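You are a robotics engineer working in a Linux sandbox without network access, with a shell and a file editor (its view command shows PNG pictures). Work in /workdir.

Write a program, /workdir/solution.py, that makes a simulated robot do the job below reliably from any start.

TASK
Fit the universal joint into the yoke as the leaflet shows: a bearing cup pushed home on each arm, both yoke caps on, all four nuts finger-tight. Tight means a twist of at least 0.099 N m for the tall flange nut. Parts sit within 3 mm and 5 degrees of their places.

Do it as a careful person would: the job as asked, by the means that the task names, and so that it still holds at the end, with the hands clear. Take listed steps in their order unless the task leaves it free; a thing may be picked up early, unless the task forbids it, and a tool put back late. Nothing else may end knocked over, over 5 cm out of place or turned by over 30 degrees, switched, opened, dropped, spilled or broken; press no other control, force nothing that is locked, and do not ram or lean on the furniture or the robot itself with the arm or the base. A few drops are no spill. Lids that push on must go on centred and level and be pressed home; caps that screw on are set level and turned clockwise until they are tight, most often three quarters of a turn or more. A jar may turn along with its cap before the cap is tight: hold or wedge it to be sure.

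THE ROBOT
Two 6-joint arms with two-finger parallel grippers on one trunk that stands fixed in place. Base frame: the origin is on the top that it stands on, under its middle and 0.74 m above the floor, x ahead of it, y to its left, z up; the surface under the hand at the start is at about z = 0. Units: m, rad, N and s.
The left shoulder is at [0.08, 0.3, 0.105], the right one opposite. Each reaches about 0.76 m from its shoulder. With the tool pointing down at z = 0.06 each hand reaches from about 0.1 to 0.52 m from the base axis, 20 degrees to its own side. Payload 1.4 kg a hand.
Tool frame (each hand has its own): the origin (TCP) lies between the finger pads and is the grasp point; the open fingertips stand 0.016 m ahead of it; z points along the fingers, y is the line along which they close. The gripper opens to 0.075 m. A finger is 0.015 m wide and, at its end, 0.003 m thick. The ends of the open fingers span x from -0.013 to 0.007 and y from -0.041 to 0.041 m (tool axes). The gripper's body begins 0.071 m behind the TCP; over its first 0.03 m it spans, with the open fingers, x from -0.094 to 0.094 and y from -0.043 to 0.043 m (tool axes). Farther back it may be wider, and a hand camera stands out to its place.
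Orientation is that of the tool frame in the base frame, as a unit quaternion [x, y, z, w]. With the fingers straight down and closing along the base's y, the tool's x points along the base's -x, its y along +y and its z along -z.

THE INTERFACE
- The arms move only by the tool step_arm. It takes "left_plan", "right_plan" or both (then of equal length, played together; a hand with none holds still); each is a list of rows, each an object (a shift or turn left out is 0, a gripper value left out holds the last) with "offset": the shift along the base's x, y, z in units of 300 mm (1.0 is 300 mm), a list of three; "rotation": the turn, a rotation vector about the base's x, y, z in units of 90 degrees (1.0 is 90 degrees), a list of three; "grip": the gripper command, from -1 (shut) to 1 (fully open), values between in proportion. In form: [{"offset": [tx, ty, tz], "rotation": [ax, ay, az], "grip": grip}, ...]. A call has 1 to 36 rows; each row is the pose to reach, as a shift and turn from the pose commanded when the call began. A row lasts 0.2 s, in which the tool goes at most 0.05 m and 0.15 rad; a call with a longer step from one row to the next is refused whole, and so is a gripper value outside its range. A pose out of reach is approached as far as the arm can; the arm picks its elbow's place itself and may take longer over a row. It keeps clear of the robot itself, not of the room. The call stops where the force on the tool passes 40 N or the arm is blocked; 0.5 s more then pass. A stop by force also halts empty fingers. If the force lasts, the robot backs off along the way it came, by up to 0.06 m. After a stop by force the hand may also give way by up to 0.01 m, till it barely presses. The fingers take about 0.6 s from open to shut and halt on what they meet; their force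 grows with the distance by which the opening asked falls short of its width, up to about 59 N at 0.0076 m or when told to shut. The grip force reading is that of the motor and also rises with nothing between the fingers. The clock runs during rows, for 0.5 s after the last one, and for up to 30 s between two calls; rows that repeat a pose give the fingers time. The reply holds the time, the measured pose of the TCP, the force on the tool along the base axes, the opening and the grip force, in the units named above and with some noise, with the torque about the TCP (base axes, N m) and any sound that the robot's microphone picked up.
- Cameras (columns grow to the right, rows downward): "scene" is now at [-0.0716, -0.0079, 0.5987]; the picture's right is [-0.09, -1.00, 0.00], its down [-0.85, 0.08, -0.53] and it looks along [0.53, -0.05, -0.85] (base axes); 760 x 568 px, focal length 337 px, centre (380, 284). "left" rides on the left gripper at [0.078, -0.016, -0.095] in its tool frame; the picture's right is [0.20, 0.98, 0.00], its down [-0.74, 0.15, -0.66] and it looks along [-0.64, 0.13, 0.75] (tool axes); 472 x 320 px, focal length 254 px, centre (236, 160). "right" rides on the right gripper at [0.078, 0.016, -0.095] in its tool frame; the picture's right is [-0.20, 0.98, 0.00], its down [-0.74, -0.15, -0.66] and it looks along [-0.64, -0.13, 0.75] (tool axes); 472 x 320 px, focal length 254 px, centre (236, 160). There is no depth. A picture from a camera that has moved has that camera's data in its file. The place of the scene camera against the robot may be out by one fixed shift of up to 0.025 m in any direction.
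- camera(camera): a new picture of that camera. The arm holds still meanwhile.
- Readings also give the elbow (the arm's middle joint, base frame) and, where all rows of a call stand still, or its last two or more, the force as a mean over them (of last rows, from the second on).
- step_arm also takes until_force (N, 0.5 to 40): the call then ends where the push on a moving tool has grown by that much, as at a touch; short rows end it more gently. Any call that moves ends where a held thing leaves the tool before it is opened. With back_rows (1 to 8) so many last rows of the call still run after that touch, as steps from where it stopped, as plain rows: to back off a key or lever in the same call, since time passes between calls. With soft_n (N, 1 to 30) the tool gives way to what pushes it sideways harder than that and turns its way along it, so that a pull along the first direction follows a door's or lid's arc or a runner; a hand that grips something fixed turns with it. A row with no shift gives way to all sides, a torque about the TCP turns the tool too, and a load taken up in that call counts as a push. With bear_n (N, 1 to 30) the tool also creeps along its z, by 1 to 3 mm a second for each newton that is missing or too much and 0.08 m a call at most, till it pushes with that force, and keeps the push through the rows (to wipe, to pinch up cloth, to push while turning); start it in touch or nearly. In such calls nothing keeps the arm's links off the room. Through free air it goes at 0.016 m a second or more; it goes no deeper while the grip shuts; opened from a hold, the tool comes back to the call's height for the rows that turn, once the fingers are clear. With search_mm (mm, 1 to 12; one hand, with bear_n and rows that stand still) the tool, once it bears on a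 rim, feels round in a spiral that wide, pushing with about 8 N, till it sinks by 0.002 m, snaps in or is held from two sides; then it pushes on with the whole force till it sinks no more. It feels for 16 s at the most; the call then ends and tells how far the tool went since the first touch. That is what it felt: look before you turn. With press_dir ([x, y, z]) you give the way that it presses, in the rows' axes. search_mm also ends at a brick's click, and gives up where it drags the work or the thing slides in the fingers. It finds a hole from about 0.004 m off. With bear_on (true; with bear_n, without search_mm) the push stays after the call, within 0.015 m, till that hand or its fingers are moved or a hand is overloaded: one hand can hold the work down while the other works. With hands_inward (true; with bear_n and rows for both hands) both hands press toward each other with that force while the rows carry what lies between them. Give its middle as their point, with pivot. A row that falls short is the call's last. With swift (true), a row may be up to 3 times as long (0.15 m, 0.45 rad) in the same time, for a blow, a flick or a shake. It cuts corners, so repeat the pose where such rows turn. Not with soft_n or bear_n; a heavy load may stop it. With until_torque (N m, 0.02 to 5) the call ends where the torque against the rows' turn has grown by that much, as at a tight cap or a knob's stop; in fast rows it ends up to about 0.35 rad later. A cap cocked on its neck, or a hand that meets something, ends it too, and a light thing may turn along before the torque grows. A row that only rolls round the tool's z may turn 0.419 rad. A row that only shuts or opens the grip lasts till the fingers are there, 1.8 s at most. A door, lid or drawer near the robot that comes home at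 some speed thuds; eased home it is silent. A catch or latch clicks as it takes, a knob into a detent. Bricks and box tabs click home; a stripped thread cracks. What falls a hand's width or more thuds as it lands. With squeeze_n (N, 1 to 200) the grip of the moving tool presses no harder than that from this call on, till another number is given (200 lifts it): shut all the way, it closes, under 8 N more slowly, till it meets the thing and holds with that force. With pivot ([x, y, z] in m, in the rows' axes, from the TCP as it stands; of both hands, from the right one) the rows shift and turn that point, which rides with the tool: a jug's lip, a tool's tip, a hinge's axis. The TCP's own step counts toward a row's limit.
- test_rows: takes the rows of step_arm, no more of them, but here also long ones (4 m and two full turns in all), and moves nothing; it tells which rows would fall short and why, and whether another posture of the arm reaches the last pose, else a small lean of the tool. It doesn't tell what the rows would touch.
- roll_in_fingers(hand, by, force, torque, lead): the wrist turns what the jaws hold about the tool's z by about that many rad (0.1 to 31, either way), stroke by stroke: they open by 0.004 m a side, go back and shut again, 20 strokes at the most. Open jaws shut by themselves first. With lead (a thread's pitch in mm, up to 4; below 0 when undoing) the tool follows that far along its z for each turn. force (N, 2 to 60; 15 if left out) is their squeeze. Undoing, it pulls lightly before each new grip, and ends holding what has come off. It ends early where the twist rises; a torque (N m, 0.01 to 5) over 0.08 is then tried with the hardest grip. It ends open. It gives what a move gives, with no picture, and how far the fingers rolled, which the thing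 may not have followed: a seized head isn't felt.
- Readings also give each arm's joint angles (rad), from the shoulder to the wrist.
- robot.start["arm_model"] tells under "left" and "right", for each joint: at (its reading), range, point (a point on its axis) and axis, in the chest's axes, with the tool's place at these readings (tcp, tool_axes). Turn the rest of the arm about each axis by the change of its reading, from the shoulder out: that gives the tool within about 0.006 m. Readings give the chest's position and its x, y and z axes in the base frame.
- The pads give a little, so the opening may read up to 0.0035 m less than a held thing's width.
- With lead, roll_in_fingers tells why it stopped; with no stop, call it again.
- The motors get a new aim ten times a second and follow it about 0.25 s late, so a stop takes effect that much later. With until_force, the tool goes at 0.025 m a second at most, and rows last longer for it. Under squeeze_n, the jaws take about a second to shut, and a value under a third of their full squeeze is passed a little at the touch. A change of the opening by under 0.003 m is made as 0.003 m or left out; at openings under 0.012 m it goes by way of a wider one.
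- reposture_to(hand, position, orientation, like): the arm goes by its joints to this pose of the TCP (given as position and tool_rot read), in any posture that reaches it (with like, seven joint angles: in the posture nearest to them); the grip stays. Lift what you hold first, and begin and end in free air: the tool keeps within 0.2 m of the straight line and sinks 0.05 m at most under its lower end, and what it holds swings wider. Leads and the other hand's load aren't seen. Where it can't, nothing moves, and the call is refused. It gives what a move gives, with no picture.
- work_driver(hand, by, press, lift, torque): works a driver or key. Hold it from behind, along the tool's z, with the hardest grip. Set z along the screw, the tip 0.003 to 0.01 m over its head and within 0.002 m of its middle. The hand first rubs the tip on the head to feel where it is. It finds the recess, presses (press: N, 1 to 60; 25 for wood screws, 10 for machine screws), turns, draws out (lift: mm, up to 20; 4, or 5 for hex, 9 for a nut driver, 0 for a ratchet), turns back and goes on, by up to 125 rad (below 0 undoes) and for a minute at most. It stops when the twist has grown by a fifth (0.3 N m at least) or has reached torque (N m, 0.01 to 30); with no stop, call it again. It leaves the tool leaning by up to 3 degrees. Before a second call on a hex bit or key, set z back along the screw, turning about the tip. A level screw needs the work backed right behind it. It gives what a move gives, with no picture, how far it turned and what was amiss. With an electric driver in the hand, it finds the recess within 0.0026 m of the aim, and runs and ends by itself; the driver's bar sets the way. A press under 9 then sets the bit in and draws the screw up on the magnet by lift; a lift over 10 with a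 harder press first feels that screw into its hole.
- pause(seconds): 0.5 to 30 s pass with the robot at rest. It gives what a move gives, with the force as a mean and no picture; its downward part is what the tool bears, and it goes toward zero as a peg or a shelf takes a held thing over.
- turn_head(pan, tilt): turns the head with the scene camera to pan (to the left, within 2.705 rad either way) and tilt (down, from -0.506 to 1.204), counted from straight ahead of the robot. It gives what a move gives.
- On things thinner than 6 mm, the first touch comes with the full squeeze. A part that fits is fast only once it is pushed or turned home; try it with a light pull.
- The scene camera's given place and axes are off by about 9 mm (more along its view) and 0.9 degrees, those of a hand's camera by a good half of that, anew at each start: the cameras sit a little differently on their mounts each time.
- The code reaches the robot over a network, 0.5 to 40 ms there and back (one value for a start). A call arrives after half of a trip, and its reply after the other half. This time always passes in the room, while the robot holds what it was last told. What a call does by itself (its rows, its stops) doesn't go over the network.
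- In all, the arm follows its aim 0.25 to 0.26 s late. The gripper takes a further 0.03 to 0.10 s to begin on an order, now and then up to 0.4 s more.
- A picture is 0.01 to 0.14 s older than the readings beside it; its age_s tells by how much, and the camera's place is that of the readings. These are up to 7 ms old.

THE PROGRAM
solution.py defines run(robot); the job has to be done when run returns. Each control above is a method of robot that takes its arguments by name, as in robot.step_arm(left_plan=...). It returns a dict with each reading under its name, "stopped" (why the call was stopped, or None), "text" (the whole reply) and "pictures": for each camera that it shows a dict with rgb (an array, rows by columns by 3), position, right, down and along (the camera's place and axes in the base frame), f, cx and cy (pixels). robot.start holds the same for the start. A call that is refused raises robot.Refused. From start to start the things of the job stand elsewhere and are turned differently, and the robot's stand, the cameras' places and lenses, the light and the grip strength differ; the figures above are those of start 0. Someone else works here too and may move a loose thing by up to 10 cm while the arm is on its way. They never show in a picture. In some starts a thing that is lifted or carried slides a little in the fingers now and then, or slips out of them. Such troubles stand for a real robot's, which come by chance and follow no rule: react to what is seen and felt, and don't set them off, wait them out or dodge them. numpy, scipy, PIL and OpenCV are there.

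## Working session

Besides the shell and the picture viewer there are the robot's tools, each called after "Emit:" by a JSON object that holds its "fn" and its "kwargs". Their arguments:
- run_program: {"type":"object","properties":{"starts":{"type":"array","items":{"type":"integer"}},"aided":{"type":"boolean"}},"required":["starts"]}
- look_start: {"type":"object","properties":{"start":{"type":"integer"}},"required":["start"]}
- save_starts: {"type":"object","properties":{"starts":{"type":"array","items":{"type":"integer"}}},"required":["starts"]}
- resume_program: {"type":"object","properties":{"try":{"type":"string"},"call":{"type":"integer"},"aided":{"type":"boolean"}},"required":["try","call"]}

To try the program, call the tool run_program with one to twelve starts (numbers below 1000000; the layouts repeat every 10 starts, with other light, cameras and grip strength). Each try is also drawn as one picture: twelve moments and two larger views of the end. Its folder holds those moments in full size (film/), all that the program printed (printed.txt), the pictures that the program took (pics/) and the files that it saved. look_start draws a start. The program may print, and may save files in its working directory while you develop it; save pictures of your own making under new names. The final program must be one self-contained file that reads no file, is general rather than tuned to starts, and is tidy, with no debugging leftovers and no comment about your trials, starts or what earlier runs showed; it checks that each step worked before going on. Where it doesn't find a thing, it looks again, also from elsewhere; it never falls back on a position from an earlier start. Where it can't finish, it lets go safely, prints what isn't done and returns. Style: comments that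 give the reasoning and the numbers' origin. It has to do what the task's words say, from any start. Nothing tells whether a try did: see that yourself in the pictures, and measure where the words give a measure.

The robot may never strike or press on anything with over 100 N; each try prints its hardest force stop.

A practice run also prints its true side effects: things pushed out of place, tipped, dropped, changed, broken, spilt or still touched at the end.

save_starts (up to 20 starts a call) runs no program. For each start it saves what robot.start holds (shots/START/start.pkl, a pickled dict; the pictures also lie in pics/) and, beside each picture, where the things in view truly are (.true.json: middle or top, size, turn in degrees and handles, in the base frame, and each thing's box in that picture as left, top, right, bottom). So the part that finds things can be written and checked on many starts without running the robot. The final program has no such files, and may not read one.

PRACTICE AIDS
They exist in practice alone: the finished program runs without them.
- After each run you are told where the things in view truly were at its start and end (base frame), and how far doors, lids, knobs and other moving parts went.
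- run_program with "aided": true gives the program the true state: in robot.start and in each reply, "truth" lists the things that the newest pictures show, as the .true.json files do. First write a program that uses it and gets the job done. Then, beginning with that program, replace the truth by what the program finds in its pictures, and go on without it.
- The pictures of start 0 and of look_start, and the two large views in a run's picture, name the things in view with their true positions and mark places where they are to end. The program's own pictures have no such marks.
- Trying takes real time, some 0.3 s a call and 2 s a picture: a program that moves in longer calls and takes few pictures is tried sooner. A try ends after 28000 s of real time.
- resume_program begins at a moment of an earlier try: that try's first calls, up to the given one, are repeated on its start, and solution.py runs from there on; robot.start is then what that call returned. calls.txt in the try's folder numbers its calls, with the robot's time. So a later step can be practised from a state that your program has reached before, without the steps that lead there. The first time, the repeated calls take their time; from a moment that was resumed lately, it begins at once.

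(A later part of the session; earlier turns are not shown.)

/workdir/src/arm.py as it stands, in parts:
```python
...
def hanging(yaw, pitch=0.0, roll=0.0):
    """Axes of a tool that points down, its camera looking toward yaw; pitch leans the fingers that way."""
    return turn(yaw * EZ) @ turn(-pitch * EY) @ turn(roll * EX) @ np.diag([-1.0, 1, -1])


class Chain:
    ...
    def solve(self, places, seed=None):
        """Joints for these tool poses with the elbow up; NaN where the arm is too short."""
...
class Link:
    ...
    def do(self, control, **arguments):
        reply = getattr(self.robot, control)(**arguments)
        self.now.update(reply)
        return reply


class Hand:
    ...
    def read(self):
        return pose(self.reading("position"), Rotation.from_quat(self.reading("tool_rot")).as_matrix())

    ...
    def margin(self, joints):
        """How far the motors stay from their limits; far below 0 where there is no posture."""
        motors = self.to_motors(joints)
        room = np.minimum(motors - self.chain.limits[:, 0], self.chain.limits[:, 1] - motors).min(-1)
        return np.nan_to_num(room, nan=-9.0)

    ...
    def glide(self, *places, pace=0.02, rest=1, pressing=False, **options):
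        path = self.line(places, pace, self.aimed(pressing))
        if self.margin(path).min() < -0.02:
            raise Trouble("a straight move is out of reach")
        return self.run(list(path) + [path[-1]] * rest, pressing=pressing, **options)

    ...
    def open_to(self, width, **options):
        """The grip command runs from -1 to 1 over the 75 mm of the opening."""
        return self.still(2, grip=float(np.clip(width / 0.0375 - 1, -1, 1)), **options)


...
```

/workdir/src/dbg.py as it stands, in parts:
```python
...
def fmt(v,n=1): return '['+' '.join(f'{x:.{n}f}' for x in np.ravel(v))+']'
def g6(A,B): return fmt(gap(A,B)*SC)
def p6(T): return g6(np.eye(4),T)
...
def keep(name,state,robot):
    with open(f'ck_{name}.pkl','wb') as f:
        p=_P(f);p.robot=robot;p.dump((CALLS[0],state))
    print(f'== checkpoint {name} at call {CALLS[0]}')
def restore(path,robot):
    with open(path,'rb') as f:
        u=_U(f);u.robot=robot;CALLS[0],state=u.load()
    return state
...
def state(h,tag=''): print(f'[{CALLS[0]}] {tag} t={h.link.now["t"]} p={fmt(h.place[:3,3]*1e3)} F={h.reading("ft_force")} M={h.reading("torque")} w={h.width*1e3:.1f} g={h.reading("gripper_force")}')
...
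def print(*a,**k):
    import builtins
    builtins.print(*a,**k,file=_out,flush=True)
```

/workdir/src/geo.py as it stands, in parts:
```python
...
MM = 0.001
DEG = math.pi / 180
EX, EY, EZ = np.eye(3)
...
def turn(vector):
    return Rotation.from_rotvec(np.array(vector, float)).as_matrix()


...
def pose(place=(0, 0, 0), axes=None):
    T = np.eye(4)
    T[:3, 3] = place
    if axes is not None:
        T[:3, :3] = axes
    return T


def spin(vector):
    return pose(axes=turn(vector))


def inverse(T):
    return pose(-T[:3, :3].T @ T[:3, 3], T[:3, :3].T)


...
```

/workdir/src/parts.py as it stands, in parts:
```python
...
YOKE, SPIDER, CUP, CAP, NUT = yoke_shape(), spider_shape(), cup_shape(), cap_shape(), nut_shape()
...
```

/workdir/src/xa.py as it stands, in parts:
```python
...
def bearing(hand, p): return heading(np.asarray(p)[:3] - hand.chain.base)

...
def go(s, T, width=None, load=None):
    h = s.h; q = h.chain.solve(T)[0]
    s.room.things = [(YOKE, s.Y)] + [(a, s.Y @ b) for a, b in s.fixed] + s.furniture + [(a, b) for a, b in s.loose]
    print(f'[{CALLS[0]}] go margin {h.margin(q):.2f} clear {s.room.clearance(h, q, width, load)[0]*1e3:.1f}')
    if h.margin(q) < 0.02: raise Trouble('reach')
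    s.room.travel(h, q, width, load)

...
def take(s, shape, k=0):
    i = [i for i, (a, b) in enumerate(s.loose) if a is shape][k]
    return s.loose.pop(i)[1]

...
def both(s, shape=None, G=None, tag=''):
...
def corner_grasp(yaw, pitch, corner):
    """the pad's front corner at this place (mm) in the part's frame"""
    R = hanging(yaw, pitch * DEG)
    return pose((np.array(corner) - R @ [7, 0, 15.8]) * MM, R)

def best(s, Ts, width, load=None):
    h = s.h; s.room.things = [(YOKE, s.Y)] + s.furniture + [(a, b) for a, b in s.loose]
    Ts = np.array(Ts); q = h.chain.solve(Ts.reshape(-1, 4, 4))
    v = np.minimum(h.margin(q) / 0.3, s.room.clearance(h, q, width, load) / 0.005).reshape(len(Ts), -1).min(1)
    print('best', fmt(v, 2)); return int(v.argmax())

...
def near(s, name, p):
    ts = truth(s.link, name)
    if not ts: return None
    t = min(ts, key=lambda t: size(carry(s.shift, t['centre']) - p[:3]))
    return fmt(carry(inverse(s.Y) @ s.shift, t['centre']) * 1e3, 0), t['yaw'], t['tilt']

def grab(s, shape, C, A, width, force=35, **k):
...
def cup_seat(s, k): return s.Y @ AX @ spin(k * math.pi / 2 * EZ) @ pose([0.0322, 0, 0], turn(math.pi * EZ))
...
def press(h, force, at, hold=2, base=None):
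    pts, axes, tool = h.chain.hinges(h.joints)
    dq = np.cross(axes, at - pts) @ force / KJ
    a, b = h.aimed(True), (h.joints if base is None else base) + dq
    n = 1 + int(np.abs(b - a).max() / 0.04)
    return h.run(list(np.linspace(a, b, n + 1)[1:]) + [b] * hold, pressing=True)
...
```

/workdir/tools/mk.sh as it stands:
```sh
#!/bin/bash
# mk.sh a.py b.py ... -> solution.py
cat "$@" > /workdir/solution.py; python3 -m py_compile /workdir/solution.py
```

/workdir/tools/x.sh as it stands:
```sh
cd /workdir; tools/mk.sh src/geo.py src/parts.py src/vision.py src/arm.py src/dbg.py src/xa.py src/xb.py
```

```bash
cd /workdir && cat runs/022_start9/log.txt | grep -v yoke
```

```text
[144]  t=135.4 p=[237.5 -144.9 80.3] F=[2.6, 1.8, 0.6] M=[0.05, -0.03, 0.02] w=25.9 g=51.3
   miss start [-11.5 0.8 0.0 -0.0 -1.4 0.5] ('[-1 -46 68]', -89.0, 88) ('[-1 -0 66]', 0.0, 0)
[146]  t=137.0 p=[247.7 -143.5 82.1] F=[-3.7, -3.5, -2.8] M=[0.02, 0.14, -0.01] w=25.9 g=50.6
   miss push5 [-2.0 2.0 1.8 -0.6 -4.0 0.1] ('[-2 -36 69]', -90.0, 91) ('[-1 1 67]', -2.0, 4)
[148]  t=138.5 p=[245.2 -143.5 80.6] F=[0.2, -2.1, -0.4] M=[0.02, 0.04, 0.02] w=25.9 g=50.8
   miss rest5 [-2.2 1.9 1.3 -1.0 -4.1 0.2] ('[-2 -36 69]', -90.0, 91) ('[-1 -0 67]', -1.0, 4)
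[150]  t=139.9 p=[230.9 -149.7 77.0] F=[-1.0, -1.7, -0.9] M=[0.0, -0.05, 0.03] w=25.9 g=50.2
   miss pull5 [-19.6 -4.0 -3.1 -2.7 -0.2 0.6] ('[4 -54 64]', -89.0, 87) ('[0 -1 66]', 2.0, 0)
[154]  t=143.8 p=[248.5 -143.0 80.2] F=[-3.6, -3.5, -4.1] M=[0.01, 0.18, 0.0] w=25.9 g=50.6
   miss push5 [-0.2 1.6 0.2 -2.5 -5.4 -0.4] ('[-2 -34 68]', -90.0, 92) ('[-1 -0 66]', -2.0, 2)
[156]  t=145.3 p=[247.2 -144.1 78.5] F=[1.2, 1.6, -0.8] M=[-0.01, 0.07, 0.01] w=25.9 g=50.9
   miss rest5 [-0.5 0.9 -0.9 -2.6 -5.3 -0.7] ('[-1 -35 67]', -90.0, 92) ('[-1 -0 66]', -1.0, 1)
[158]  t=146.7 p=[237.6 -146.6 75.9] F=[0.2, -0.6, 0.0] M=[-0.05, -0.07, 0.04] w=25.9 g=50.7
   miss pull5 [-10.5 -1.5 -3.7 -3.2 -2.1 -0.1] ('[1 -45 64]', -90.0, 89) ('[0 -2 67]', 2.0, 5)
[162]  t=150.8 p=[253.0 -141.9 78.7] F=[-3.7, 1.6, 0.8] M=[0.02, 0.37, -0.02] w=25.9 g=51.0
   miss push9 [2.7 1.2 -1.3 -4.2 -5.9 -1.3] ('[-2 -31 66]', -91.0, 92) ('[0 2 66]', -2.0, 0)
[164]  t=152.6 p=[249.1 -144.0 77.3] F=[2.6, 1.8, -0.3] M=[-0.02, 0.08, 0.05] w=25.9 g=50.7
   miss rest9 [2.6 1.4 -1.4 -4.2 -5.8 -1.7] ('[-2 -32 66]', -91.0, 92) ('[0 1 66]', -3.0, 0)
[166]  t=154.1 p=[240.3 -145.7 75.3] F=[1.1, 0.9, 2.1] M=[-0.01, -0.14, -0.01] w=25.9 g=50.9
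   miss pull9 [-8.2 -0.2 -4.2 -4.7 -3.0 -1.0] ('[0 -43 63]', -91.0, 90) ('[0 -1 68]', 0.0, 7)
[170]  t=158.6 p=[253.3 -140.1 79.1] F=[-10.5, 2.2, 0.0] M=[-0.03, 0.33, -0.07] w=25.8 g=50.7
   miss push13 [2.5 1.6 -0.2 -5.5 -4.7 -1.3] ('[-2 -31 67]', -92.0, 91) ('[0 2 66]', -3.0, 1)
[172]  t=160.6 p=[247.8 -143.4 78.0] F=[0.6, -2.4, -3.2] M=[0.11, 0.05, 0.01] w=25.8 g=50.8
   miss rest13 [2.9 1.6 -1.3 -5.9 -4.2 -2.0] ('[-2 -31 66]', -92.0, 91) ('[0 1 66]', -3.0, 0)
[174]  t=162.1 p=[241.5 -145.1 75.8] F=[1.4, 1.5, 2.6] M=[-0.01, -0.12, -0.02] w=25.8 g=50.8
   miss pull13 [-6.6 -0.7 -3.3 -6.6 -2.1 -2.1] ('[0 -41 64]', -92.0, 88) ('[0 -1 67]', 1.0, 6)
[178]  t=166.8 p=[254.6 -138.8 79.2] F=[-16.3, -0.6, -1.7] M=[0.21, 0.22, -0.23] w=25.8 g=51.1
   miss push18 [6.6 4.9 0.5 -6.5 -4.2 -3.2] ('[-2 -31 67]', -93.0, 90) ('[0 2 66]', -3.0, 1)
[180]  t=169.2 p=[252.0 -141.8 78.1] F=[-1.5, -2.6, -1.3] M=[0.06, -0.01, -0.01] w=25.8 g=50.9
   miss rest18 [3.0 1.8 -1.2 -7.7 -3.6 -3.1] ('[-2 -31 66]', -93.0, 90) ('[0 1 66]', -3.0, 0)
[182]  t=170.7 p=[245.3 -143.1 76.8] F=[2.8, -0.5, 2.5] M=[0.03, -0.09, 0.0] w=25.8 g=50.8
   miss pull18 [-1.3 0.4 -2.0 -8.2 -2.1 -3.3] ('[-1 -36 65]', -93.0, 88) ('[0 -0 67]', -1.0, 3)
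[186]  t=175.8 p=[257.0 -136.9 80.8] F=[-27.7, -3.3, -1.0] M=[0.17, 0.01, -0.25] w=25.8 g=50.8
   miss push24 [9.0 6.4 2.1 -7.4 -2.2 -4.0] ('[-3 -30 68]', -93.0, 87) ('[0 2 67]', -4.0, 3)
[188]  t=178.6 p=[252.7 -140.3 79.3] F=[0.5, 2.1, 0.4] M=[-0.05, 0.08, 0.04] w=25.8 g=50.4
   miss rest24 [3.3 2.0 0.2 -9.3 -1.2 -3.6] ('[-3 -31 67]', -93.0, 87) ('[0 2 66]', -4.0, 1)
[190]  t=180.2 p=[245.8 -143.3 78.1] F=[2.5, -1.5, -0.2] M=[-0.01, -0.04, 0.09] w=25.8 g=50.8
   miss pull24 [-2.8 0.5 -0.1 -9.8 -0.1 -3.6] ('[-1 -35 66]', -93.0, 86) ('[0 -0 66]', -1.0, 0)
```

```bash
cd /workdir && cat > src/xb.py <<'EOF'
def run(robot):
    s = restore('/workdir/runs/016_start9/ck_on.pkl', robot); h = s.h; link = s.link
    seat, G = s.seat, s.G
    def rep(tag):
        state(h); G2 = both(s, CUP, G, tag=tag)
        print('   miss', tag, g6(np.eye(4), inverse(seat) @ h.place @ G2), near(s, 'cup', seat[:3, 3]), near(s, 'spider', seat[:3, 3]))
    ax = seat[:3, 0]
    at = lambda: (h.place @ G)[:3, 3]
    rep('start')
    base = h.chain.solve(pose([0, 0, -0.0005]) @ seat @ inverse(G), h.joints)[0]
    for f in (3, 15, 31):
        press(h, f * ax, at(), base=base, hold=8); rep(f'push{f}')
        press(h, 0 * ax, at(), base=base); rep(f'rest{f}')
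        if f > 3:
          for p in (3, 6, 9):
            press(h, -p * ax, at(), base=base); rep(f'pull{p}')
            if (inverse(seat) @ h.place @ G)[0, 3] < -0.005: break
          press(h, 2 * ax, at(), base=base)
EOF
bash tools/x.sh
```

```text
(no output)
```

Emit:
{"fn": "resume_program", "kwargs": {"try": "runs/016_start9", "call": 144, "aided": true}}

```text
start 9: the program ran to its end; ended at 158 s after 21 calls; force stops 0; side effects: uj cup1 is still touched; picture: runs/023_start9/film.png
truly, at the start (base frame, m): new joint spider middle [0.357, -0.038, 0.012], turned 80.0 degrees; bearing cup middle [0.305, -0.289, 0.022], turned -86.0 degrees; bearing cup middle [0.309, -0.345, 0.022], turned -86.0 degrees; bearing cup middle [0.314, -0.401, 0.022], turned -86.0 degrees; yoke cap middle [0.409, 0.051, 0.01], turned 40.0 degrees; yoke cap middle [0.182, 0.176, 0.01], turned 135.0 degrees; tall flange nut middle [0.199, -0.201, 0.007], turned -51.0 degrees; tall flange nut middle [0.132, -0.164, 0.007], turned 67.0 degrees; tall flange nut middle [0.352, -0.221, 0.007], turned -88.0 degrees; joint parts board middle [0.28, -0.376, 0.008], turned -86.0 degrees; universal joint leaflet middle [0.589, -0.161, 0.133], turned -83.0 degrees; scrap tray middle [0.275, -0.61, 0.015], turned -90.0 degrees
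truly, at the end (base frame, m): new joint spider middle [0.277, -0.145, 0.066], turned -2.0 degrees; bearing cup middle [0.229, -0.146, 0.064], turned -88.0 degrees; bearing cup middle [0.314, -0.401, 0.022], turned -86.0 degrees; bearing cup middle [0.318, -0.457, 0.022], turned -86.0 degrees; yoke cap middle [0.409, 0.051, 0.01], turned 40.0 degrees; yoke cap middle [0.182, 0.176, 0.01], turned 135.0 degrees; tall flange nut middle [0.199, -0.201, 0.007], turned -51.0 degrees; tall flange nut middle [0.132, -0.164, 0.007], turned 67.0 degrees; tall flange nut middle [0.352, -0.221, 0.007], turned -88.0 degrees; joint parts board middle [0.28, -0.376, 0.008], turned -86.0 degrees; universal joint leaflet middle [0.589, -0.161, 0.133], turned -83.0 degrees
```

```bash
cd /workdir && cat runs/023_start9/log.txt | grep -v yoke
```

```text
[144]  t=135.4 p=[237.5 -144.9 80.3] F=[2.6, 1.8, 0.6] M=[0.05, -0.03, 0.02] w=25.9 g=51.3
   miss start [-11.5 0.8 0.0 -0.0 -1.4 0.5] ('[-1 -46 68]', -89.0, 88) ('[-1 -0 66]', 0.0, 0)
[146]  t=138.0 p=[252.5 -145.6 79.5] F=[-4.9, -1.6, -1.9] M=[0.0, -0.04, -0.04] w=25.9 g=50.6
   miss push3 [2.2 0.5 -0.8 -0.3 -2.4 -0.3] ('[-1 -32 67]', -90.0, 89) ('[-1 1 66]', 0.0, 1)
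[148]  t=139.5 p=[249.3 -145.5 78.8] F=[0.0, 1.3, -0.1] M=[0.0, -0.06, -0.03] w=25.9 g=50.8
   miss rest3 [0.8 0.5 -1.0 -0.1 -2.0 -0.3] ('[-1 -33 67]', -90.0, 89) ('[-1 -0 66]', 0.0, 0)
[150]  t=143.1 p=[254.4 -142.4 80.7] F=[-17.3, -2.6, -4.1] M=[0.06, 0.1, -0.14] w=25.9 g=50.6
   miss push15 [5.3 3.3 0.9 0.4 -2.6 -0.4] ('[-1 -32 67]', -90.0, 89) ('[-1 1 66]', 0.0, 2)
[152]  t=145.5 p=[249.4 -144.9 79.7] F=[1.1, 1.5, -0.8] M=[-0.01, 0.0, 0.04] w=25.9 g=51.2
   miss rest15 [0.6 -0.3 -0.2 -0.3 -1.8 -0.1] ('[0 -33 67]', -90.0, 88) ('[0 1 66]', -1.0, 1)
[154]  t=147.0 p=[242.1 -147.6 78.5] F=[2.0, 1.2, 1.9] M=[0.02, -0.12, 0.0] w=25.9 g=50.5
   miss pull3 [-7.0 -1.4 -1.8 -0.4 0.5 0.5] ('[1 -42 66]', -89.0, 86) ('[1 -0 66]', 1.0, 0)
   [157] step_arm stopped in row 14 (right hand): the arm was blocked; the commanded pose is now the measured one ['stops so far: 1', 'stopped in row 14 (right hand): the arm was blocked; the commanded pose is now the measured one']
[157]  t=151.8 p=[246.6 -144.9 80.3] F=[0.1, 0.2, 0.6] M=[0.04, 0.14, 0.02] w=25.9 g=51.3
   miss push31 [-5.5 0.6 -0.2 -0.2 2.5 -0.1] ('[-2 -38 68]', -89.0, 84) ('[0 1 66]', -3.0, 2)
   [159] step_arm None ['stops so far: 1']
[159]  t=153.0 p=[252.2 -144.5 79.7] F=[-1.0, 3.7, 0.7] M=[-0.07, 0.07, -0.04] w=25.9 g=51.3
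   miss rest31 [0.3 1.3 -0.6 0.2 1.1 -0.6] ('[-2 -34 67]', -90.0, 85) ('[0 2 66]', -3.0, 1)
   [161] step_arm None ['stops so far: 1']
[161]  t=154.4 p=[249.6 -145.1 79.2] F=[0.6, -1.3, -1.8] M=[0.0, -0.08, 0.02] w=25.8 g=50.9
   miss pull3 [-0.5 0.4 -0.9 0.0 1.5 -0.5] ('[-1 -35 67]', -90.0, 85) ('[0 1 66]', -1.0, 1)
   [163] step_arm None ['stops so far: 1']
[163]  t=155.9 p=[236.7 -149.9 78.1] F=[0.5, 2.4, 0.7] M=[0.02, -0.09, -0.01] w=25.8 g=51.2
   miss pull6 [-16.5 -4.0 -2.2 -0.9 5.1 0.7] ('[4 -50 65]', -88.0, 81) ('[0 -1 66]', 1.0, 0)
   [165] step_arm None ['stops so far: 1']
```

```bash
cd /workdir
cat runs/015_start9/log.txt | tail -30; cat > src/xb.py <<'EOF'
def run(robot):
    s = restore('/workdir/runs/015_start9/ck_pushed.pkl', robot); h = s.h; link = s.link
    print([(a is CUP, p6(b)) for a, b in s.fixed], p6(h.place), h.width)
    h.glide(pose(0.04 * EZ) @ h.place)
    if len(s.fixed) < 2: s.fixed.append((CUP, inverse(s.Y) @ cup_seat(s, 0)))
    P = take(s, CAP, 0)
    As = [spin(k * math.pi * EZ) @ corner_grasp(0, p, (5, 0, 0.5)) for k in range(2) for p in (20, 25, 30, 35)]
    A = As[best(s, [[P @ A, pose(0.04 * EZ) @ P @ A] for A in As], 0.035)]
    G = grab(s, CAP, P, A, 0.035, 35, yaws=(-4, 0, 4))
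    seats = [s.Y @ pose([0.033, 0, 0.0755], turn((k + 0.5) * math.pi * EZ)) for k in range(2)]
    seat = seats[best(s, [[T @ inverse(G), pose(0.04 * EZ) @ T @ inverse(G)] for T in seats], 0.02)]
    go(s, pose(0.05 * EZ) @ seat @ inverse(G), load=(CAP, G))
    G = both(s, CAP, G, tag='over')
    s.seat, s.G = seat, G
    for z in (38, 34, 34, 34):
        h.glide(pose(z * MM * EZ) @ seat @ inverse(G), rest=2, pace=0.01)
        G = both(s, CAP, G, tag=f'z{z}'); print('  miss', g6(seat, h.place @ G), near(s, 'cap', seat[:3, 3]))
    s.G = G; keep('capover', s, robot)
    for z in (27, 18, 8, 0):
        h.glide(pose(z * MM * EZ) @ seat @ inverse(G), rest=2, pace=0.005, pressing=True); state(h)
        G2 = both(s, CAP, G, tag=f'z{z}'); print('  miss', g6(seat, h.place @ G2), near(s, 'cap', seat[:3, 3]))
    h.open_to(0.024)
    h.glide(pose(0.035 * EZ) @ h.place)
    s.fixed.append((CAP, inverse(s.Y) @ seat))
    both(s, tag='done'); print(near(s, 'cap', seat[:3, 3]))
    keep('cap', s, robot)
EOF
bash tools/x.sh
```

```text
[72]  t=76.5 p=[289.0 -211.7 78.7] F=[1.4, -1.5, 0.3] M=[0.03, 0.02, 0.02] w=0.0 g=0.0
[73] p16 yoke 0.72 n 599 [-0.7 1.2 0.2 -0.1 -0.1 0.3] 
   at [-17.5 0.1 -0.9] ('[43 1 66]', 1.0, 93) ('[-1 2 66]', -1.0, 0)
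[74]  t=77.7 p=[289.1 -205.9 78.8] F=[1.8, -0.8, -1.2] M=[0.02, 0.06, 0.05] w=0.0 g=0.1
[75] p10 yoke 0.72 n 598 [0.2 -0.4 0.4 0.0 -0.1 0.0] 
   at [-10.2 0.6 -1.0] ('[42 1 66]', 0.0, 90) ('[-1 2 66]', -1.0, 0)
[76]  t=79.0 p=[289.1 -201.0 78.4] F=[1.3, 0.3, -0.3] M=[0.05, 0.01, 0.02] w=0.0 g=0.1
[77] p5 yoke 0.72 n 591 [-0.2 0.1 -0.2 -0.0 -0.0 0.0] 
   at [-5.8 0.4 -0.9] ('[37 1 66]', 0.0, 90) ('[-1 2 66]', -1.0, 0)
[78]  t=80.2 p=[289.2 -196.2 78.1] F=[3.5, -1.3, 0.1] M=[0.04, 0.03, 0.04] w=0.0 g=0.0
[79] p0 yoke 0.73 n 579 [0.4 0.0 -0.1 0.0 -0.1 -0.1] 
   at [-0.9 0.6 -1.2] ('[32 1 66]', 0.0, 90) ('[-1 2 66]', -1.0, 0)
[80]  t=81.4 p=[288.6 -194.7 77.2] F=[-1.7, -3.4, 0.5] M=[0.06, 0.01, 0.02] w=0.0 g=0.1
[81] p-4 yoke 0.71 n 570 [-0.2 0.4 0.3 0.1 0.1 0.0] 
   at [-0.1 0.9 -2.8] ('[32 1 66]', -1.0, 90) ('[-1 2 66]', -1.0, 0)
[82]  t=82.7 p=[288.6 -194.5 76.5] F=[-1.2, -5.5, 0.9] M=[0.03, -0.01, 0.05] w=0.0 g=0.1
[83] p-8 yoke 0.73 n 572 [-0.1 0.3 0.0 0.0 -0.0 0.1] 
   at [0.1 1.0 -3.5] ('[32 1 66]', -1.0, 90) ('[-1 2 66]', -1.0, 0)
[84]  t=83.9 p=[288.2 -194.2 75.4] F=[-2.0, -6.7, 1.1] M=[0.07, -0.06, 0.0] w=0.0 g=0.1
[85] p-12 yoke 0.79 n 566 [-0.2 0.1 0.1 0.2 0.0 -0.0] 
   at [0.2 1.3 -4.9] ('[32 1 66]', -1.0, 90) ('[-1 2 66]', -1.0, 0)
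[86]  t=85.1 p=[288.0 -193.5 75.0] F=[-0.9, -9.0, 0.6] M=[0.02, -0.06, -0.02] w=0.0 g=0.1
[87] p-16 yoke 0.74 n 563 [-0.1 0.4 0.2 0.0 0.0 -0.0] 
   at [0.3 1.5 -5.8] ('[32 1 66]', -1.0, 90) ('[-1 2 66]', -1.0, 0)
[88]  t=86.4 p=[287.7 -193.1 73.4] F=[1.3, -9.7, 5.3] M=[0.06, -0.01, -0.05] w=0.0 g=0.1
[89] p-20 yoke 0.75 n 558 [-0.2 0.4 0.1 -0.0 -0.1 0.2] 
   at [0.5 1.9 -7.6] ('[32 1 66]', -1.0, 90) ('[-1 2 66]', -1.0, 0)
[91]  yoke 0.73 n 584 [0.6 -2.2 -0.6 0.1 0.2 -0.3] 
('[32 1 66]', 0.0, 90) ('[-1 1 66]', -1.0, 0)
== checkpoint pushed at call 91
```

Emit:
{"fn": "resume_program", "kwargs": {"try": "runs/015_start9", "call": 91, "aided": true}}

```text
start 9: the program ran to its end; ended at 118 s after 33 calls; force stops 0; side effects: none; picture: runs/024_start9/film.png
truly, at the start (base frame, m): new joint spider middle [0.357, -0.038, 0.012], turned 80.0 degrees; bearing cup middle [0.305, -0.289, 0.022], turned -86.0 degrees; bearing cup middle [0.309, -0.345, 0.022], turned -86.0 degrees; bearing cup middle [0.314, -0.401, 0.022], turned -86.0 degrees; yoke cap middle [0.409, 0.051, 0.01], turned 40.0 degrees; yoke cap middle [0.182, 0.176, 0.01], turned 135.0 degrees; tall flange nut middle [0.199, -0.201, 0.007], turned -51.0 degrees; tall flange nut middle [0.132, -0.164, 0.007], turned 67.0 degrees; tall flange nut middle [0.352, -0.221, 0.007], turned -88.0 degrees; joint parts board middle [0.28, -0.376, 0.008], turned -86.0 degrees; universal joint leaflet middle [0.589, -0.161, 0.133], turned -83.0 degrees; scrap tray middle [0.275, -0.61, 0.015], turned -90.0 degrees
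truly, at the end (base frame, m): new joint spider middle [0.275, -0.144, 0.066], turned -1.0 degrees; bearing cup middle [0.275, -0.177, 0.066], turned 0.0 degrees; bearing cup middle [0.309, -0.345, 0.022], turned -86.0 degrees; bearing cup middle [0.314, -0.401, 0.022], turned -86.0 degrees; bearing cup middle [0.318, -0.457, 0.022], turned -86.0 degrees; yoke cap middle [0.275, -0.178, 0.076], turned 0.0 degrees; yoke cap middle [0.182, 0.176, 0.01], turned 135.0 degrees; tall flange nut middle [0.199, -0.201, 0.007], turned -51.0 degrees; tall flange nut middle [0.155, -0.44, 0.007], turned 170.0 degrees; tall flange nut middle [0.132, -0.164, 0.007], turned 67.0 degrees; tall flange nut middle [0.352, -0.221, 0.007], turned -88.0 degrees; joint parts board middle [0.28, -0.376, 0.008], turned -86.0 degrees; universal joint leaflet middle [0.589, -0.161, 0.133], turned -83.0 degrees; scrap tray middle [0.275, -0.61, 0.015], turned -90.0 degrees
```

```bash
cd /workdir && cat runs/024_start9/log.txt
```

```text
[(False, '[0.0 0.0 66.0 0.0 0.0 0.0]')] [289.8 -219.3 79.1 0.7 175.8 37.4] 0.0
best [1.24 1.92 2.07 2.07 -200.00 -200.00 -200.00 -200.00]
[92] go margin 0.93 clear 50.3
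[94] locate score 0.21 share 0.88 n 129 [3.8 1.0 0.7 0.2 -0.4 0.0]
[96] locate score 0.21 share 0.88 n 144 [-0.5 -0.1 0.4 -0.1 -0.2 0.1]
  miss [1.8 -0.5 15.6 0.3 0.1 -0.2]
[98] locate score 0.12 share 0.90 n 144 [-1.8 1.1 0.0 -0.1 -0.0 0.2]
  miss [2.1 -0.8 0.6 -0.1 -0.1 -0.4]
[100] locate score 0.11 share 0.89 n 144 [0.2 0.3 0.2 -0.0 0.1 -0.1]
  miss [0.7 -0.4 -0.8 -0.2 0.0 -0.0]
[101] closed t=99.2 p=[427.9 52.7 26.9] F=[-0.9, -0.7, 0.0] M=[-0.02, -0.04, -0.02] w=15.7 g=33.5
[102] lifted t=100.4 p=[427.5 51.3 52.6] F=[-1.7, -2.4, -3.6] M=[0.04, -0.05, -0.03] w=15.7 g=32.8
0.9528301886792453 [-1.4 0.1 -2.2 0.1 -0.1 0.1]
best [1.59 -2.52]
[103] go margin 0.61 clear 20.0
[105] over yoke 0.74 n 231 [1.1 -0.6 1.0 -0.2 -0.5 -0.4] held 0.93 n 105 [-0.0 -0.1 0.0 -0.0 0.1 0.3]
[107] z38 yoke 0.75 n 286 [0.6 -0.7 -0.1 0.0 -0.0 -0.0] held 0.93 n 106 [0.0 0.1 -0.1 0.0 -0.0 -0.2]
  miss [-1.8 -0.6 37.4 -0.5 0.5 0.1] ('[34 -2 113]', 0.0, 1)
[109] z34 yoke 0.72 n 283 [-0.0 -0.1 0.0 -0.0 0.1 0.0] held 0.91 n 106 [0.1 0.1 -0.2 -0.1 0.0 0.0]
  miss [0.1 0.2 33.8 0.1 0.1 -0.1] ('[33 0 110]', 0.0, 0)
[111] z34 yoke 0.74 n 283 [-0.1 0.0 0.1 -0.0 -0.2 0.1] held 0.89 n 106 [0.1 0.0 -0.1 0.0 0.0 0.0]
  miss [-0.2 0.0 33.7 0.0 0.2 -0.1] ('[33 0 110]', 0.0, 0)
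[113] z34 yoke 0.72 n 285 [-0.1 0.1 -0.1 -0.0 0.1 0.0] held 0.90 n 106 [-0.1 0.0 0.1 0.0 -0.0 -0.1]
  miss [-0.2 -0.0 33.7 -0.1 0.1 -0.1] ('[33 0 110]', 0.0, 0)
== checkpoint capover at call 113
[114]  t=111.1 p=[292.5 -178.8 117.1] F=[0.0, -0.3, 1.2] M=[-0.02, 0.05, -0.02] w=15.7 g=33.6
[115] z27 yoke 0.72 n 321 [0.4 -0.3 -0.4 -0.1 0.1 -0.1] held 0.92 n 106 [0.0 0.0 0.0 -0.3 0.0 0.3]
  miss [0.4 0.5 27.1 0.4 -0.1 -0.1] ('[32 1 103]', 0.0, 0)
[116]  t=112.6 p=[292.8 -179.4 109.1] F=[-1.4, 1.4, 0.5] M=[-0.08, 0.03, 0.0] w=15.7 g=33.2
[117] z18 yoke 0.70 n 353 [-0.1 0.2 0.2 -0.2 0.0 -0.1] held 0.91 n 106 [0.1 0.0 -0.1 -0.0 0.0 -0.1]
  miss [1.2 -0.7 18.6 -0.0 -0.0 -0.1] ('[34 2 94]', 0.0, 0)
[118]  t=114.0 p=[292.5 -178.8 98.2] F=[-0.2, 0.3, 0.6] M=[-0.06, 0.05, -0.02] w=15.7 g=33.7
[119] z8 yoke 0.65 n 392 [-0.4 1.1 0.2 0.2 0.0 0.3] held 0.87 n 75 [0.2 0.1 -0.1 0.1 0.4 -0.1]
  miss [0.9 -0.6 7.8 -0.1 0.2 -0.1] ('[34 2 84]', 0.0, 0)
[120]  t=115.5 p=[292.5 -179.4 92.1] F=[-1.4, -0.8, 10.3] M=[0.06, 0.1, 0.0] w=15.5 g=33.3
[121] z0 yoke 0.66 n 391 [-0.3 -0.2 -0.8 -0.1 -0.0 -0.0] held 0.80 n 65 [0.3 0.1 -0.1 -0.1 0.4 -0.1]
  miss [1.0 -0.2 2.5 -0.1 -0.0 0.0] ('[33 2 78]', 0.0, 0)
[124] done yoke 0.76 n 319 [-0.1 -0.5 1.2 0.3 -0.0 -0.1] 
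('[33 1 76]', 0.0, 0)
== checkpoint cap at call 124
```

```bash
cd /workdir
cat > src/xb.py <<'EOF'
def run(robot):
    s = restore('/workdir/runs/024_start9/ck_cap.pkl', robot); h = s.h; link = s.link
    P = take(s, NUT, 0) @ spin(30 * DEG * EZ)
    As = [spin(k * math.pi / 3 * EZ) @ pose([0, 0, 0.0135], hanging(0)) for k in range(6)]
    A = As[best(s, [[P @ A, pose(0.04 * EZ) @ P @ A] for A in As], 0.03)]
    G = grab(s, NUT, P, A, 0.03, 25, yaws=(-4, 0, 4))
    top = s.Y @ pose([0.033, -0.023, 0.097 + 0.0065])
    b = bearing(h, top[:3, 3])
    seats = [pose(top[:3, 3], turn((b + k * math.pi / 6) * EZ)) for k in range(12)]
    seat = seats[best(s, [[T @ inverse(G), pose(0.02 * EZ) @ T @ inverse(G)] for T in seats], 0.02)]
    go(s, pose(0.02 * EZ) @ seat @ inverse(G), load=(NUT, G))
    G = both(s, NUT, G, tag='over')
    for z in (6, 3, 3, 3):
        h.glide(pose(z * MM * EZ) @ seat @ inverse(G), rest=2, pace=0.01)
        G = both(s, NUT, G, tag=f'z{z}'); print('  miss', g6(seat, h.place @ G), near(s, 'nut', seat[:3, 3]))
    s.seat, s.G = seat, G; keep('nutover', s, robot)
    for z in (0, -2, -4):
        h.glide(pose(z * MM * EZ) @ seat @ inverse(G), rest=2, pace=0.005, pressing=True); state(h)
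        G2 = both(s, NUT, G, tag=f'z{z}'); print('  miss', g6(seat, h.place @ G2), near(s, 'nut', seat[:3, 3]))
    keep('nuton', s, robot)
    for k in range(4):
        r = link.do('roll_in_fingers', hand='right', by=6.28 if k == 0 else 25, force=20, torque=0.2, lead=1.25); state(h)
        both(s, tag='rolled'); print(near(s, 'nut', seat[:3, 3]), p6(h.place))
EOF
bash tools/x.sh
```

```text
(no output)
```

Emit:
{"fn": "resume_program", "kwargs": {"try": "runs/024_start9", "call": 124, "aided": true}}

```text
start 9: the program ran to its end; ended at 238 s after 35 calls; force stops 0; side effects: none; picture: runs/025_start9/film.png
truly, at the start (base frame, m): new joint spider middle [0.357, -0.038, 0.012], turned 80.0 degrees; bearing cup middle [0.305, -0.289, 0.022], turned -86.0 degrees; bearing cup middle [0.309, -0.345, 0.022], turned -86.0 degrees; bearing cup middle [0.314, -0.401, 0.022], turned -86.0 degrees; yoke cap middle [0.409, 0.051, 0.01], turned 40.0 degrees; yoke cap middle [0.182, 0.176, 0.01], turned 135.0 degrees; tall flange nut middle [0.199, -0.201, 0.007], turned -51.0 degrees; tall flange nut middle [0.132, -0.164, 0.007], turned 67.0 degrees; tall flange nut middle [0.352, -0.221, 0.007], turned -88.0 degrees; joint parts board middle [0.28, -0.376, 0.008], turned -86.0 degrees; universal joint leaflet middle [0.589, -0.161, 0.133], turned -83.0 degrees; scrap tray middle [0.275, -0.61, 0.015], turned -90.0 degrees
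truly, at the end (base frame, m): new joint spider middle [0.275, -0.144, 0.066], turned -1.0 degrees; bearing cup middle [0.275, -0.177, 0.066], turned 0.0 degrees; bearing cup middle [0.309, -0.345, 0.022], turned -86.0 degrees; bearing cup middle [0.314, -0.401, 0.022], turned -86.0 degrees; bearing cup middle [0.318, -0.457, 0.022], turned -86.0 degrees; yoke cap middle [0.275, -0.178, 0.076], turned 0.0 degrees; yoke cap middle [0.182, 0.176, 0.01], turned 135.0 degrees; tall flange nut middle [0.252, -0.178, 0.098], turned -51.0 degrees; tall flange nut middle [0.155, -0.44, 0.007], turned 170.0 degrees; tall flange nut middle [0.132, -0.164, 0.007], turned 67.0 degrees; tall flange nut middle [0.352, -0.221, 0.007], turned -88.0 degrees; joint parts board middle [0.28, -0.376, 0.008], turned -86.0 degrees; universal joint leaflet middle [0.589, -0.161, 0.133], turned -83.0 degrees; scrap tray middle [0.275, -0.61, 0.015], turned -90.0 degrees
```

```bash
cd /workdir && cat runs/025_start9/log.txt
```

```text
best [-1.58 -2.31 0.28 0.21 -3.07 0.28]
[124] go margin 0.40 clear 10.4
[126] locate score 0.31 share 0.97 n 80 [-1.5 1.9 0.1 0.1 0.1 -0.4]
[128] locate score 0.23 share 0.94 n 80 [-0.0 -0.1 -0.1 0.1 0.0 0.3]
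  miss [-0.9 -0.5 14.5 0.1 0.1 -0.2]
[130] locate score 0.22 share 0.93 n 79 [0.5 -0.2 -0.1 0.2 0.1 0.5]
  miss [-0.2 0.5 -0.4 -0.1 -0.1 -0.8]
[132] locate score 0.22 share 0.92 n 80 [-0.0 0.1 0.0 0.1 0.0 0.1]
  miss [-0.1 0.6 -1.0 -0.4 0.2 0.1]
[133] closed t=131.3 p=[213.7 -199.4 19.2] F=[-1.4, -1.9, -0.5] M=[0.0, -0.01, 0.03] w=12.5 g=25.1
[134] lifted t=132.5 p=[214.2 -198.6 48.7] F=[-0.4, -0.9, -2.8] M=[0.02, -0.04, 0.02] w=12.5 g=24.7
0.9239130434782609 [-0.1 -0.0 -0.4 -0.2 -1.1 0.3]
best [0.37 -1.52 -3.55 -1.41 0.35 0.36 0.36 0.34 0.34 0.35 0.38 0.39]
[135] go margin 0.12 clear 21.0
[137] over yoke 0.78 n 439 [0.6 0.3 -0.6 0.3 0.2 0.2] held 0.83 n 48 [0.3 0.0 -0.2 0.2 1.3 0.4]
[139] z6 yoke 0.79 n 400 [0.1 0.2 -0.1 0.2 -0.2 0.1] held 0.82 n 48 [0.2 0.0 -0.2 -0.7 -0.5 0.0]
  miss [0.7 -0.3 6.7 -0.1 0.9 0.2] ('[33 -21 110]', -29.0, 0)
[141] z3 yoke 0.77 n 386 [-0.7 1.2 0.3 -0.1 -0.0 0.3] held 0.83 n 47 [-0.1 0.1 0.2 0.4 0.7 0.2]
  miss [0.0 -0.1 2.2 -0.2 -0.1 -0.1] ('[33 -21 105]', -29.0, 1)
[143] z3 yoke 0.79 n 387 [0.2 -0.4 -0.2 -0.1 0.0 -0.1] held 0.84 n 47 [-0.0 -0.0 -0.1 0.4 -0.1 0.1]
  miss [-0.0 0.0 2.8 0.3 -0.4 -0.2] ('[33 -22 106]', -29.0, 1)
[145] z3 yoke 0.79 n 388 [0.4 -0.7 -0.2 0.0 0.0 -0.1] held 0.86 n 48 [0.0 -0.0 -0.2 -0.4 -0.5 0.1]
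  miss [0.4 0.4 3.8 0.5 0.1 -0.0] ('[33 -21 107]', -29.0, 1)
== checkpoint nutover at call 145
[146]  t=142.2 p=[267.2 -178.1 117.1] F=[1.1, -0.3, 1.3] M=[-0.02, 0.04, 0.0] w=12.5 g=24.5
[147] z0 yoke 0.79 n 378 [-0.1 0.5 0.2 -0.0 -0.0 0.1] held 0.86 n 48 [0.1 -0.0 -0.1 -0.0 0.6 -0.0]
  miss [0.9 -0.0 0.7 -0.0 -0.5 0.0] ('[33 -21 104]', -29.0, 1)
[148]  t=143.5 p=[266.6 -178.8 115.3] F=[0.8, 0.1, 1.3] M=[-0.03, 0.03, -0.04] w=12.5 g=25.1
[149] z-2 yoke 0.78 n 374 [0.0 0.1 0.0 0.0 0.2 -0.0] held 0.91 n 48 [0.3 -0.1 -0.3 0.0 0.3 -0.6]
  miss [0.2 -0.4 -0.7 0.2 -0.5 0.5] ('[33 -21 102]', -29.0, 1)
[150]  t=144.7 p=[265.9 -178.3 113.6] F=[-0.1, 0.4, 1.5] M=[0.01, 0.05, 0.03] w=12.5 g=24.9
[151] z-4 yoke 0.78 n 373 [-0.3 0.3 -0.1 -0.1 -0.0 -0.1] held 0.91 n 48 [0.1 -0.1 -0.2 -0.2 -0.3 -0.2]
  miss [0.0 -0.0 -2.4 0.7 0.1 0.2] ('[33 -22 101]', -29.0, 1)
== checkpoint nuton at call 151
   [152] roll_in_fingers the arm has no room for the strokes ['fingers rolled: 3.526', 'strokes: 5', 'stopped: the arm has no room for the strokes']
[152]  t=182.0 p=[265.3 -178.8 109.1] F=[1.9, 0.8, 1.2] M=[-0.01, 0.09, 0.05] w=13.2 g=41.9
[153] rolled yoke 0.70 n 401 [-1.0 0.4 -0.4 -0.8 0.3 -0.7] 
('[33 -22 98]', 92.0, 0) [266.6 -180.1 109.0 104.8 145.4 0.7]
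   [154] roll_in_fingers the grip shut on nothing ['fingers rolled: 2.234', 'strokes: 3', 'stopped: the grip shut on nothing']
[154]  t=233.7 p=[264.7 -193.9 102.8] F=[-0.8, 0.1, -0.1] M=[0.01, 0.02, 0.01] w=0.0 g=0.0
[155] rolled yoke 0.64 n 246 [-0.4 -0.2 -0.5 0.2 -0.0 0.8] 
('[33 -22 98]', -51.0, 0) [264.5 -193.3 103.5 136.3 116.0 -1.5]
   [156] roll_in_fingers the jaws are shut, and hold nothing ['fingers rolled: 0.0', 'strokes: 0', 'stopped: the jaws are shut, and hold nothing']
[156]  t=235.8 p=[264.5 -193.2 103.5] F=[-0.8, 0.0, 0.0] M=[-0.02, 0.04, -0.02] w=0.0 g=0.0
[157] rolled yoke 0.64 n 246 [0.0 0.1 0.0 0.1 -0.0 0.0] 
('[33 -22 98]', -51.0, 0) [264.5 -193.2 103.5 136.2 115.9 -1.6]
   [158] roll_in_fingers the jaws are shut, and hold nothing ['fingers rolled: 0.0', 'strokes: 0', 'stopped: the jaws are shut, and hold nothing']
[158]  t=238.0 p=[264.5 -193.2 103.5] F=[0.2, -0.1, -0.8] M=[0.0, 0.01, -0.02] w=0.0 g=0.0
[159] rolled yoke 0.65 n 247 [-0.0 -0.0 -0.1 -0.2 -0.1 0.0] 
('[33 -22 98]', -51.0, 0) [264.6 -193.3 103.5 136.4 116.0 -1.5]
```

```bash
cd /workdir
cat > src/xb.py <<'EOF'
def run(robot):
    s = restore('/workdir/runs/025_start9/ck_nuton.pkl', robot); h = s.h; link = s.link
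    seat, G = s.seat, s.G
    for z in (-6, -8):
        h.glide(pose(z * MM * EZ) @ seat @ inverse(G), rest=2, pace=0.005, pressing=True); state(h)
        G2 = both(s, NUT, G, tag=f'z{z}'); print('  miss', g6(seat, h.place @ G2), near(s, 'nut', seat[:3, 3]))
    nz = (h.place @ G2)[2, 3]
    def at(angle, z): return pose([seat[0, 3], seat[1, 3], z], turn(angle * DEG * EZ) @ seat[:3, :3]) @ inverse(G)
    print(fmt(h.margin(h.chain.solve([at(a, nz) for a in range(-180, 181, 30)])), 2))
    def arc(a, b, z, z2=None, **k):
        n = int(abs(a - b) / 7.5 + 0.99)
        return h.run(list(h.chain.solve([at(x, y) for x, y in zip(np.linspace(a, b, n + 1)[1:], np.linspace(z, z if z2 is None else z2, n + 1)[1:])], h.joints)), pressing=True, **k)
    h.open_to(0.021); arc(0, 60, nz)
    for k in range(22):
        both(s, tag='open'); print('  miss', g6(at(60, nz), h.place))
        h.glide(at(60, nz))
        h.open_to(0, squeeze_n=20); state(h, 'shut')
        e = arc(60, -60, nz - 0.0003, nz - 0.0008, until_torque=0.15); state(h, 'turned')
        G2 = both(s, NUT, G, tag=f'turned'); print('  miss', g6(at(-60, nz), h.place), near(s, 'nut', seat[:3, 3]), (h.place @ G2)[2, 3])
        if e: break
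        nz = 0.5 * (nz - 0.0004) + 0.5 * (h.place @ G2)[2, 3]
        h.open_to(0.021); arc(-60, 60, nz)
    keep('tight', s, robot)
EOF
bash tools/x.sh
```

```text
(no output)
```

Emit:
{"fn": "resume_program", "kwargs": {"try": "runs/025_start9", "call": 151, "aided": true}}

```text
start 9: the program crashed; ended at 150 s after 7 calls; force stops 0; side effects: none; picture: runs/026_start9/film.png
truly, at the start (base frame, m): new joint spider middle [0.357, -0.038, 0.012], turned 80.0 degrees; bearing cup middle [0.305, -0.289, 0.022], turned -86.0 degrees; bearing cup middle [0.309, -0.345, 0.022], turned -86.0 degrees; bearing cup middle [0.314, -0.401, 0.022], turned -86.0 degrees; yoke cap middle [0.409, 0.051, 0.01], turned 40.0 degrees; yoke cap middle [0.182, 0.176, 0.01], turned 135.0 degrees; tall flange nut middle [0.199, -0.201, 0.007], turned -51.0 degrees; tall flange nut middle [0.132, -0.164, 0.007], turned 67.0 degrees; tall flange nut middle [0.352, -0.221, 0.007], turned -88.0 degrees; joint parts board middle [0.28, -0.376, 0.008], turned -86.0 degrees; universal joint leaflet middle [0.589, -0.161, 0.133], turned -83.0 degrees; scrap tray middle [0.275, -0.61, 0.015], turned -90.0 degrees
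truly, at the end (base frame, m): new joint spider middle [0.275, -0.144, 0.066], turned -1.0 degrees; bearing cup middle [0.275, -0.177, 0.066], turned 0.0 degrees; bearing cup middle [0.309, -0.345, 0.022], turned -86.0 degrees; bearing cup middle [0.314, -0.401, 0.022], turned -86.0 degrees; bearing cup middle [0.318, -0.457, 0.022], turned -86.0 degrees; yoke cap middle [0.275, -0.178, 0.076], turned 0.0 degrees; yoke cap middle [0.182, 0.176, 0.01], turned 135.0 degrees; tall flange nut middle [0.252, -0.178, 0.099], turned -29.0 degrees; tall flange nut middle [0.132, -0.164, 0.007], turned 67.0 degrees; joint parts board middle [0.28, -0.376, 0.008], turned -86.0 degrees; universal joint leaflet middle [0.589, -0.161, 0.133], turned -83.0 degrees; scrap tray middle [0.275, -0.61, 0.015], turned -90.0 degrees
Traceback (most recent call last):
  File "solution.py", line 1189, in run
    h.glide(at(60, nz))
    ~~~~~~~^^^^^^^^^^^^
  File "solution.py", line 826, in glide
    raise Trouble("a straight move is out of reach")
<run_path>.Trouble: a straight move is out of reach
```

```bash
cd /workdir && cat runs/026_start9/log.txt | cut -c1-200
```

```text
[152]  t=145.9 p=[266.0 -178.8 112.1] F=[1.3, 2.5, 7.8] M=[0.04, 0.06, 0.03] w=12.5 g=25.1
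[153] z-6 yoke 0.78 n 370 [-0.0 -0.2 0.3 -0.1 0.1 -0.0] held 0.76 n 48 [0.4 0.1 -0.2 -1.4 1.8 -0.7]
  miss [-0.3 -0.4 -4.4 -1.7 -0.1 0.6] ('[33 -22 99]', -29.0, 0)
[154]  t=147.2 p=[266.0 -178.8 111.3] F=[-1.6, -0.7, 9.1] M=[0.13, -0.06, 0.0] w=12.5 g=24.4
[155] z-8 yoke 0.78 n 368 [0.1 -0.2 -0.5 -0.1 -0.1 -0.1] held 0.89 n 48 [0.0 0.0 0.3 -0.7 1.3 -1.0]
  miss [-0.3 -0.2 -4.8 -1.3 -0.4 1.0] ('[33 -22 99]', -29.0, 0)
[0.21 0.21 0.21 0.21 0.22 0.22 0.21 0.11 -0.49 -1.04 -0.41 0.18 0.21]
   [157] step_arm None ['right hand out of reach, approached as far as the arm can: row 6 (row 6: joint 6 at its end (1 is at the shoulder); short by 0.002 m and 0.157 rad)']
[158] open yoke 0.71 n 533 [-0.2 0.2 0.7 -0.1 -0.4 0.4] 
  miss [0.7 2.4 0.7 0.4 -0.1 -24.9]
```

```bash
cd /workdir && python3 - <<'EOF'
s=open('src/xb.py').read()
s=s.replace("h.open_to(0.021); arc(0, 60, nz)","h.open_to(0.021)").replace("at(60,","at(0,").replace("arc(60, -60","arc(0, -120").replace("at(-60","at(-120").replace("arc(-60, 60","arc(-120, 0")
open('src/xb.py','w').write(s)
EOF
bash tools/x.sh
```

```text
(no output)
```

Emit:
{"fn": "resume_program", "kwargs": {"try": "runs/025_start9", "call": 151, "aided": true}}

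```text
start 9: the program ran to its end; ended at 356 s after 136 calls; force stops 0; side effects: uj nut0 is still touched; picture: runs/027_start9/film.png
truly, at the start (base frame, m): new joint spider middle [0.357, -0.038, 0.012], turned 80.0 degrees; bearing cup middle [0.305, -0.289, 0.022], turned -86.0 degrees; bearing cup middle [0.309, -0.345, 0.022], turned -86.0 degrees; bearing cup middle [0.314, -0.401, 0.022], turned -86.0 degrees; yoke cap middle [0.409, 0.051, 0.01], turned 40.0 degrees; yoke cap middle [0.182, 0.176, 0.01], turned 135.0 degrees; tall flange nut middle [0.199, -0.201, 0.007], turned -51.0 degrees; tall flange nut middle [0.132, -0.164, 0.007], turned 67.0 degrees; tall flange nut middle [0.352, -0.221, 0.007], turned -88.0 degrees; joint parts board middle [0.28, -0.376, 0.008], turned -86.0 degrees; universal joint leaflet middle [0.589, -0.161, 0.133], turned -83.0 degrees; scrap tray middle [0.275, -0.61, 0.015], turned -90.0 degrees
truly, at the end (base frame, m): new joint spider middle [0.275, -0.144, 0.066], turned -1.0 degrees; bearing cup middle [0.275, -0.177, 0.066], turned 0.0 degrees; bearing cup middle [0.309, -0.345, 0.022], turned -86.0 degrees; bearing cup middle [0.314, -0.401, 0.022], turned -86.0 degrees; bearing cup middle [0.318, -0.457, 0.022], turned -86.0 degrees; yoke cap middle [0.275, -0.178, 0.076], turned 0.0 degrees; yoke cap middle [0.182, 0.176, 0.01], turned 135.0 degrees; tall flange nut middle [0.252, -0.178, 0.092], turned -41.0 degrees; tall flange nut middle [0.132, -0.164, 0.007], turned 67.0 degrees; tall flange nut middle [0.352, -0.221, 0.007], turned -88.0 degrees; joint parts board middle [0.28, -0.376, 0.008], turned -86.0 degrees; universal joint leaflet middle [0.589, -0.161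, 0.133], turned -83.0 degrees; scrap tray middle [0.275, -0.61, 0.015], turned -90.0 degrees
```

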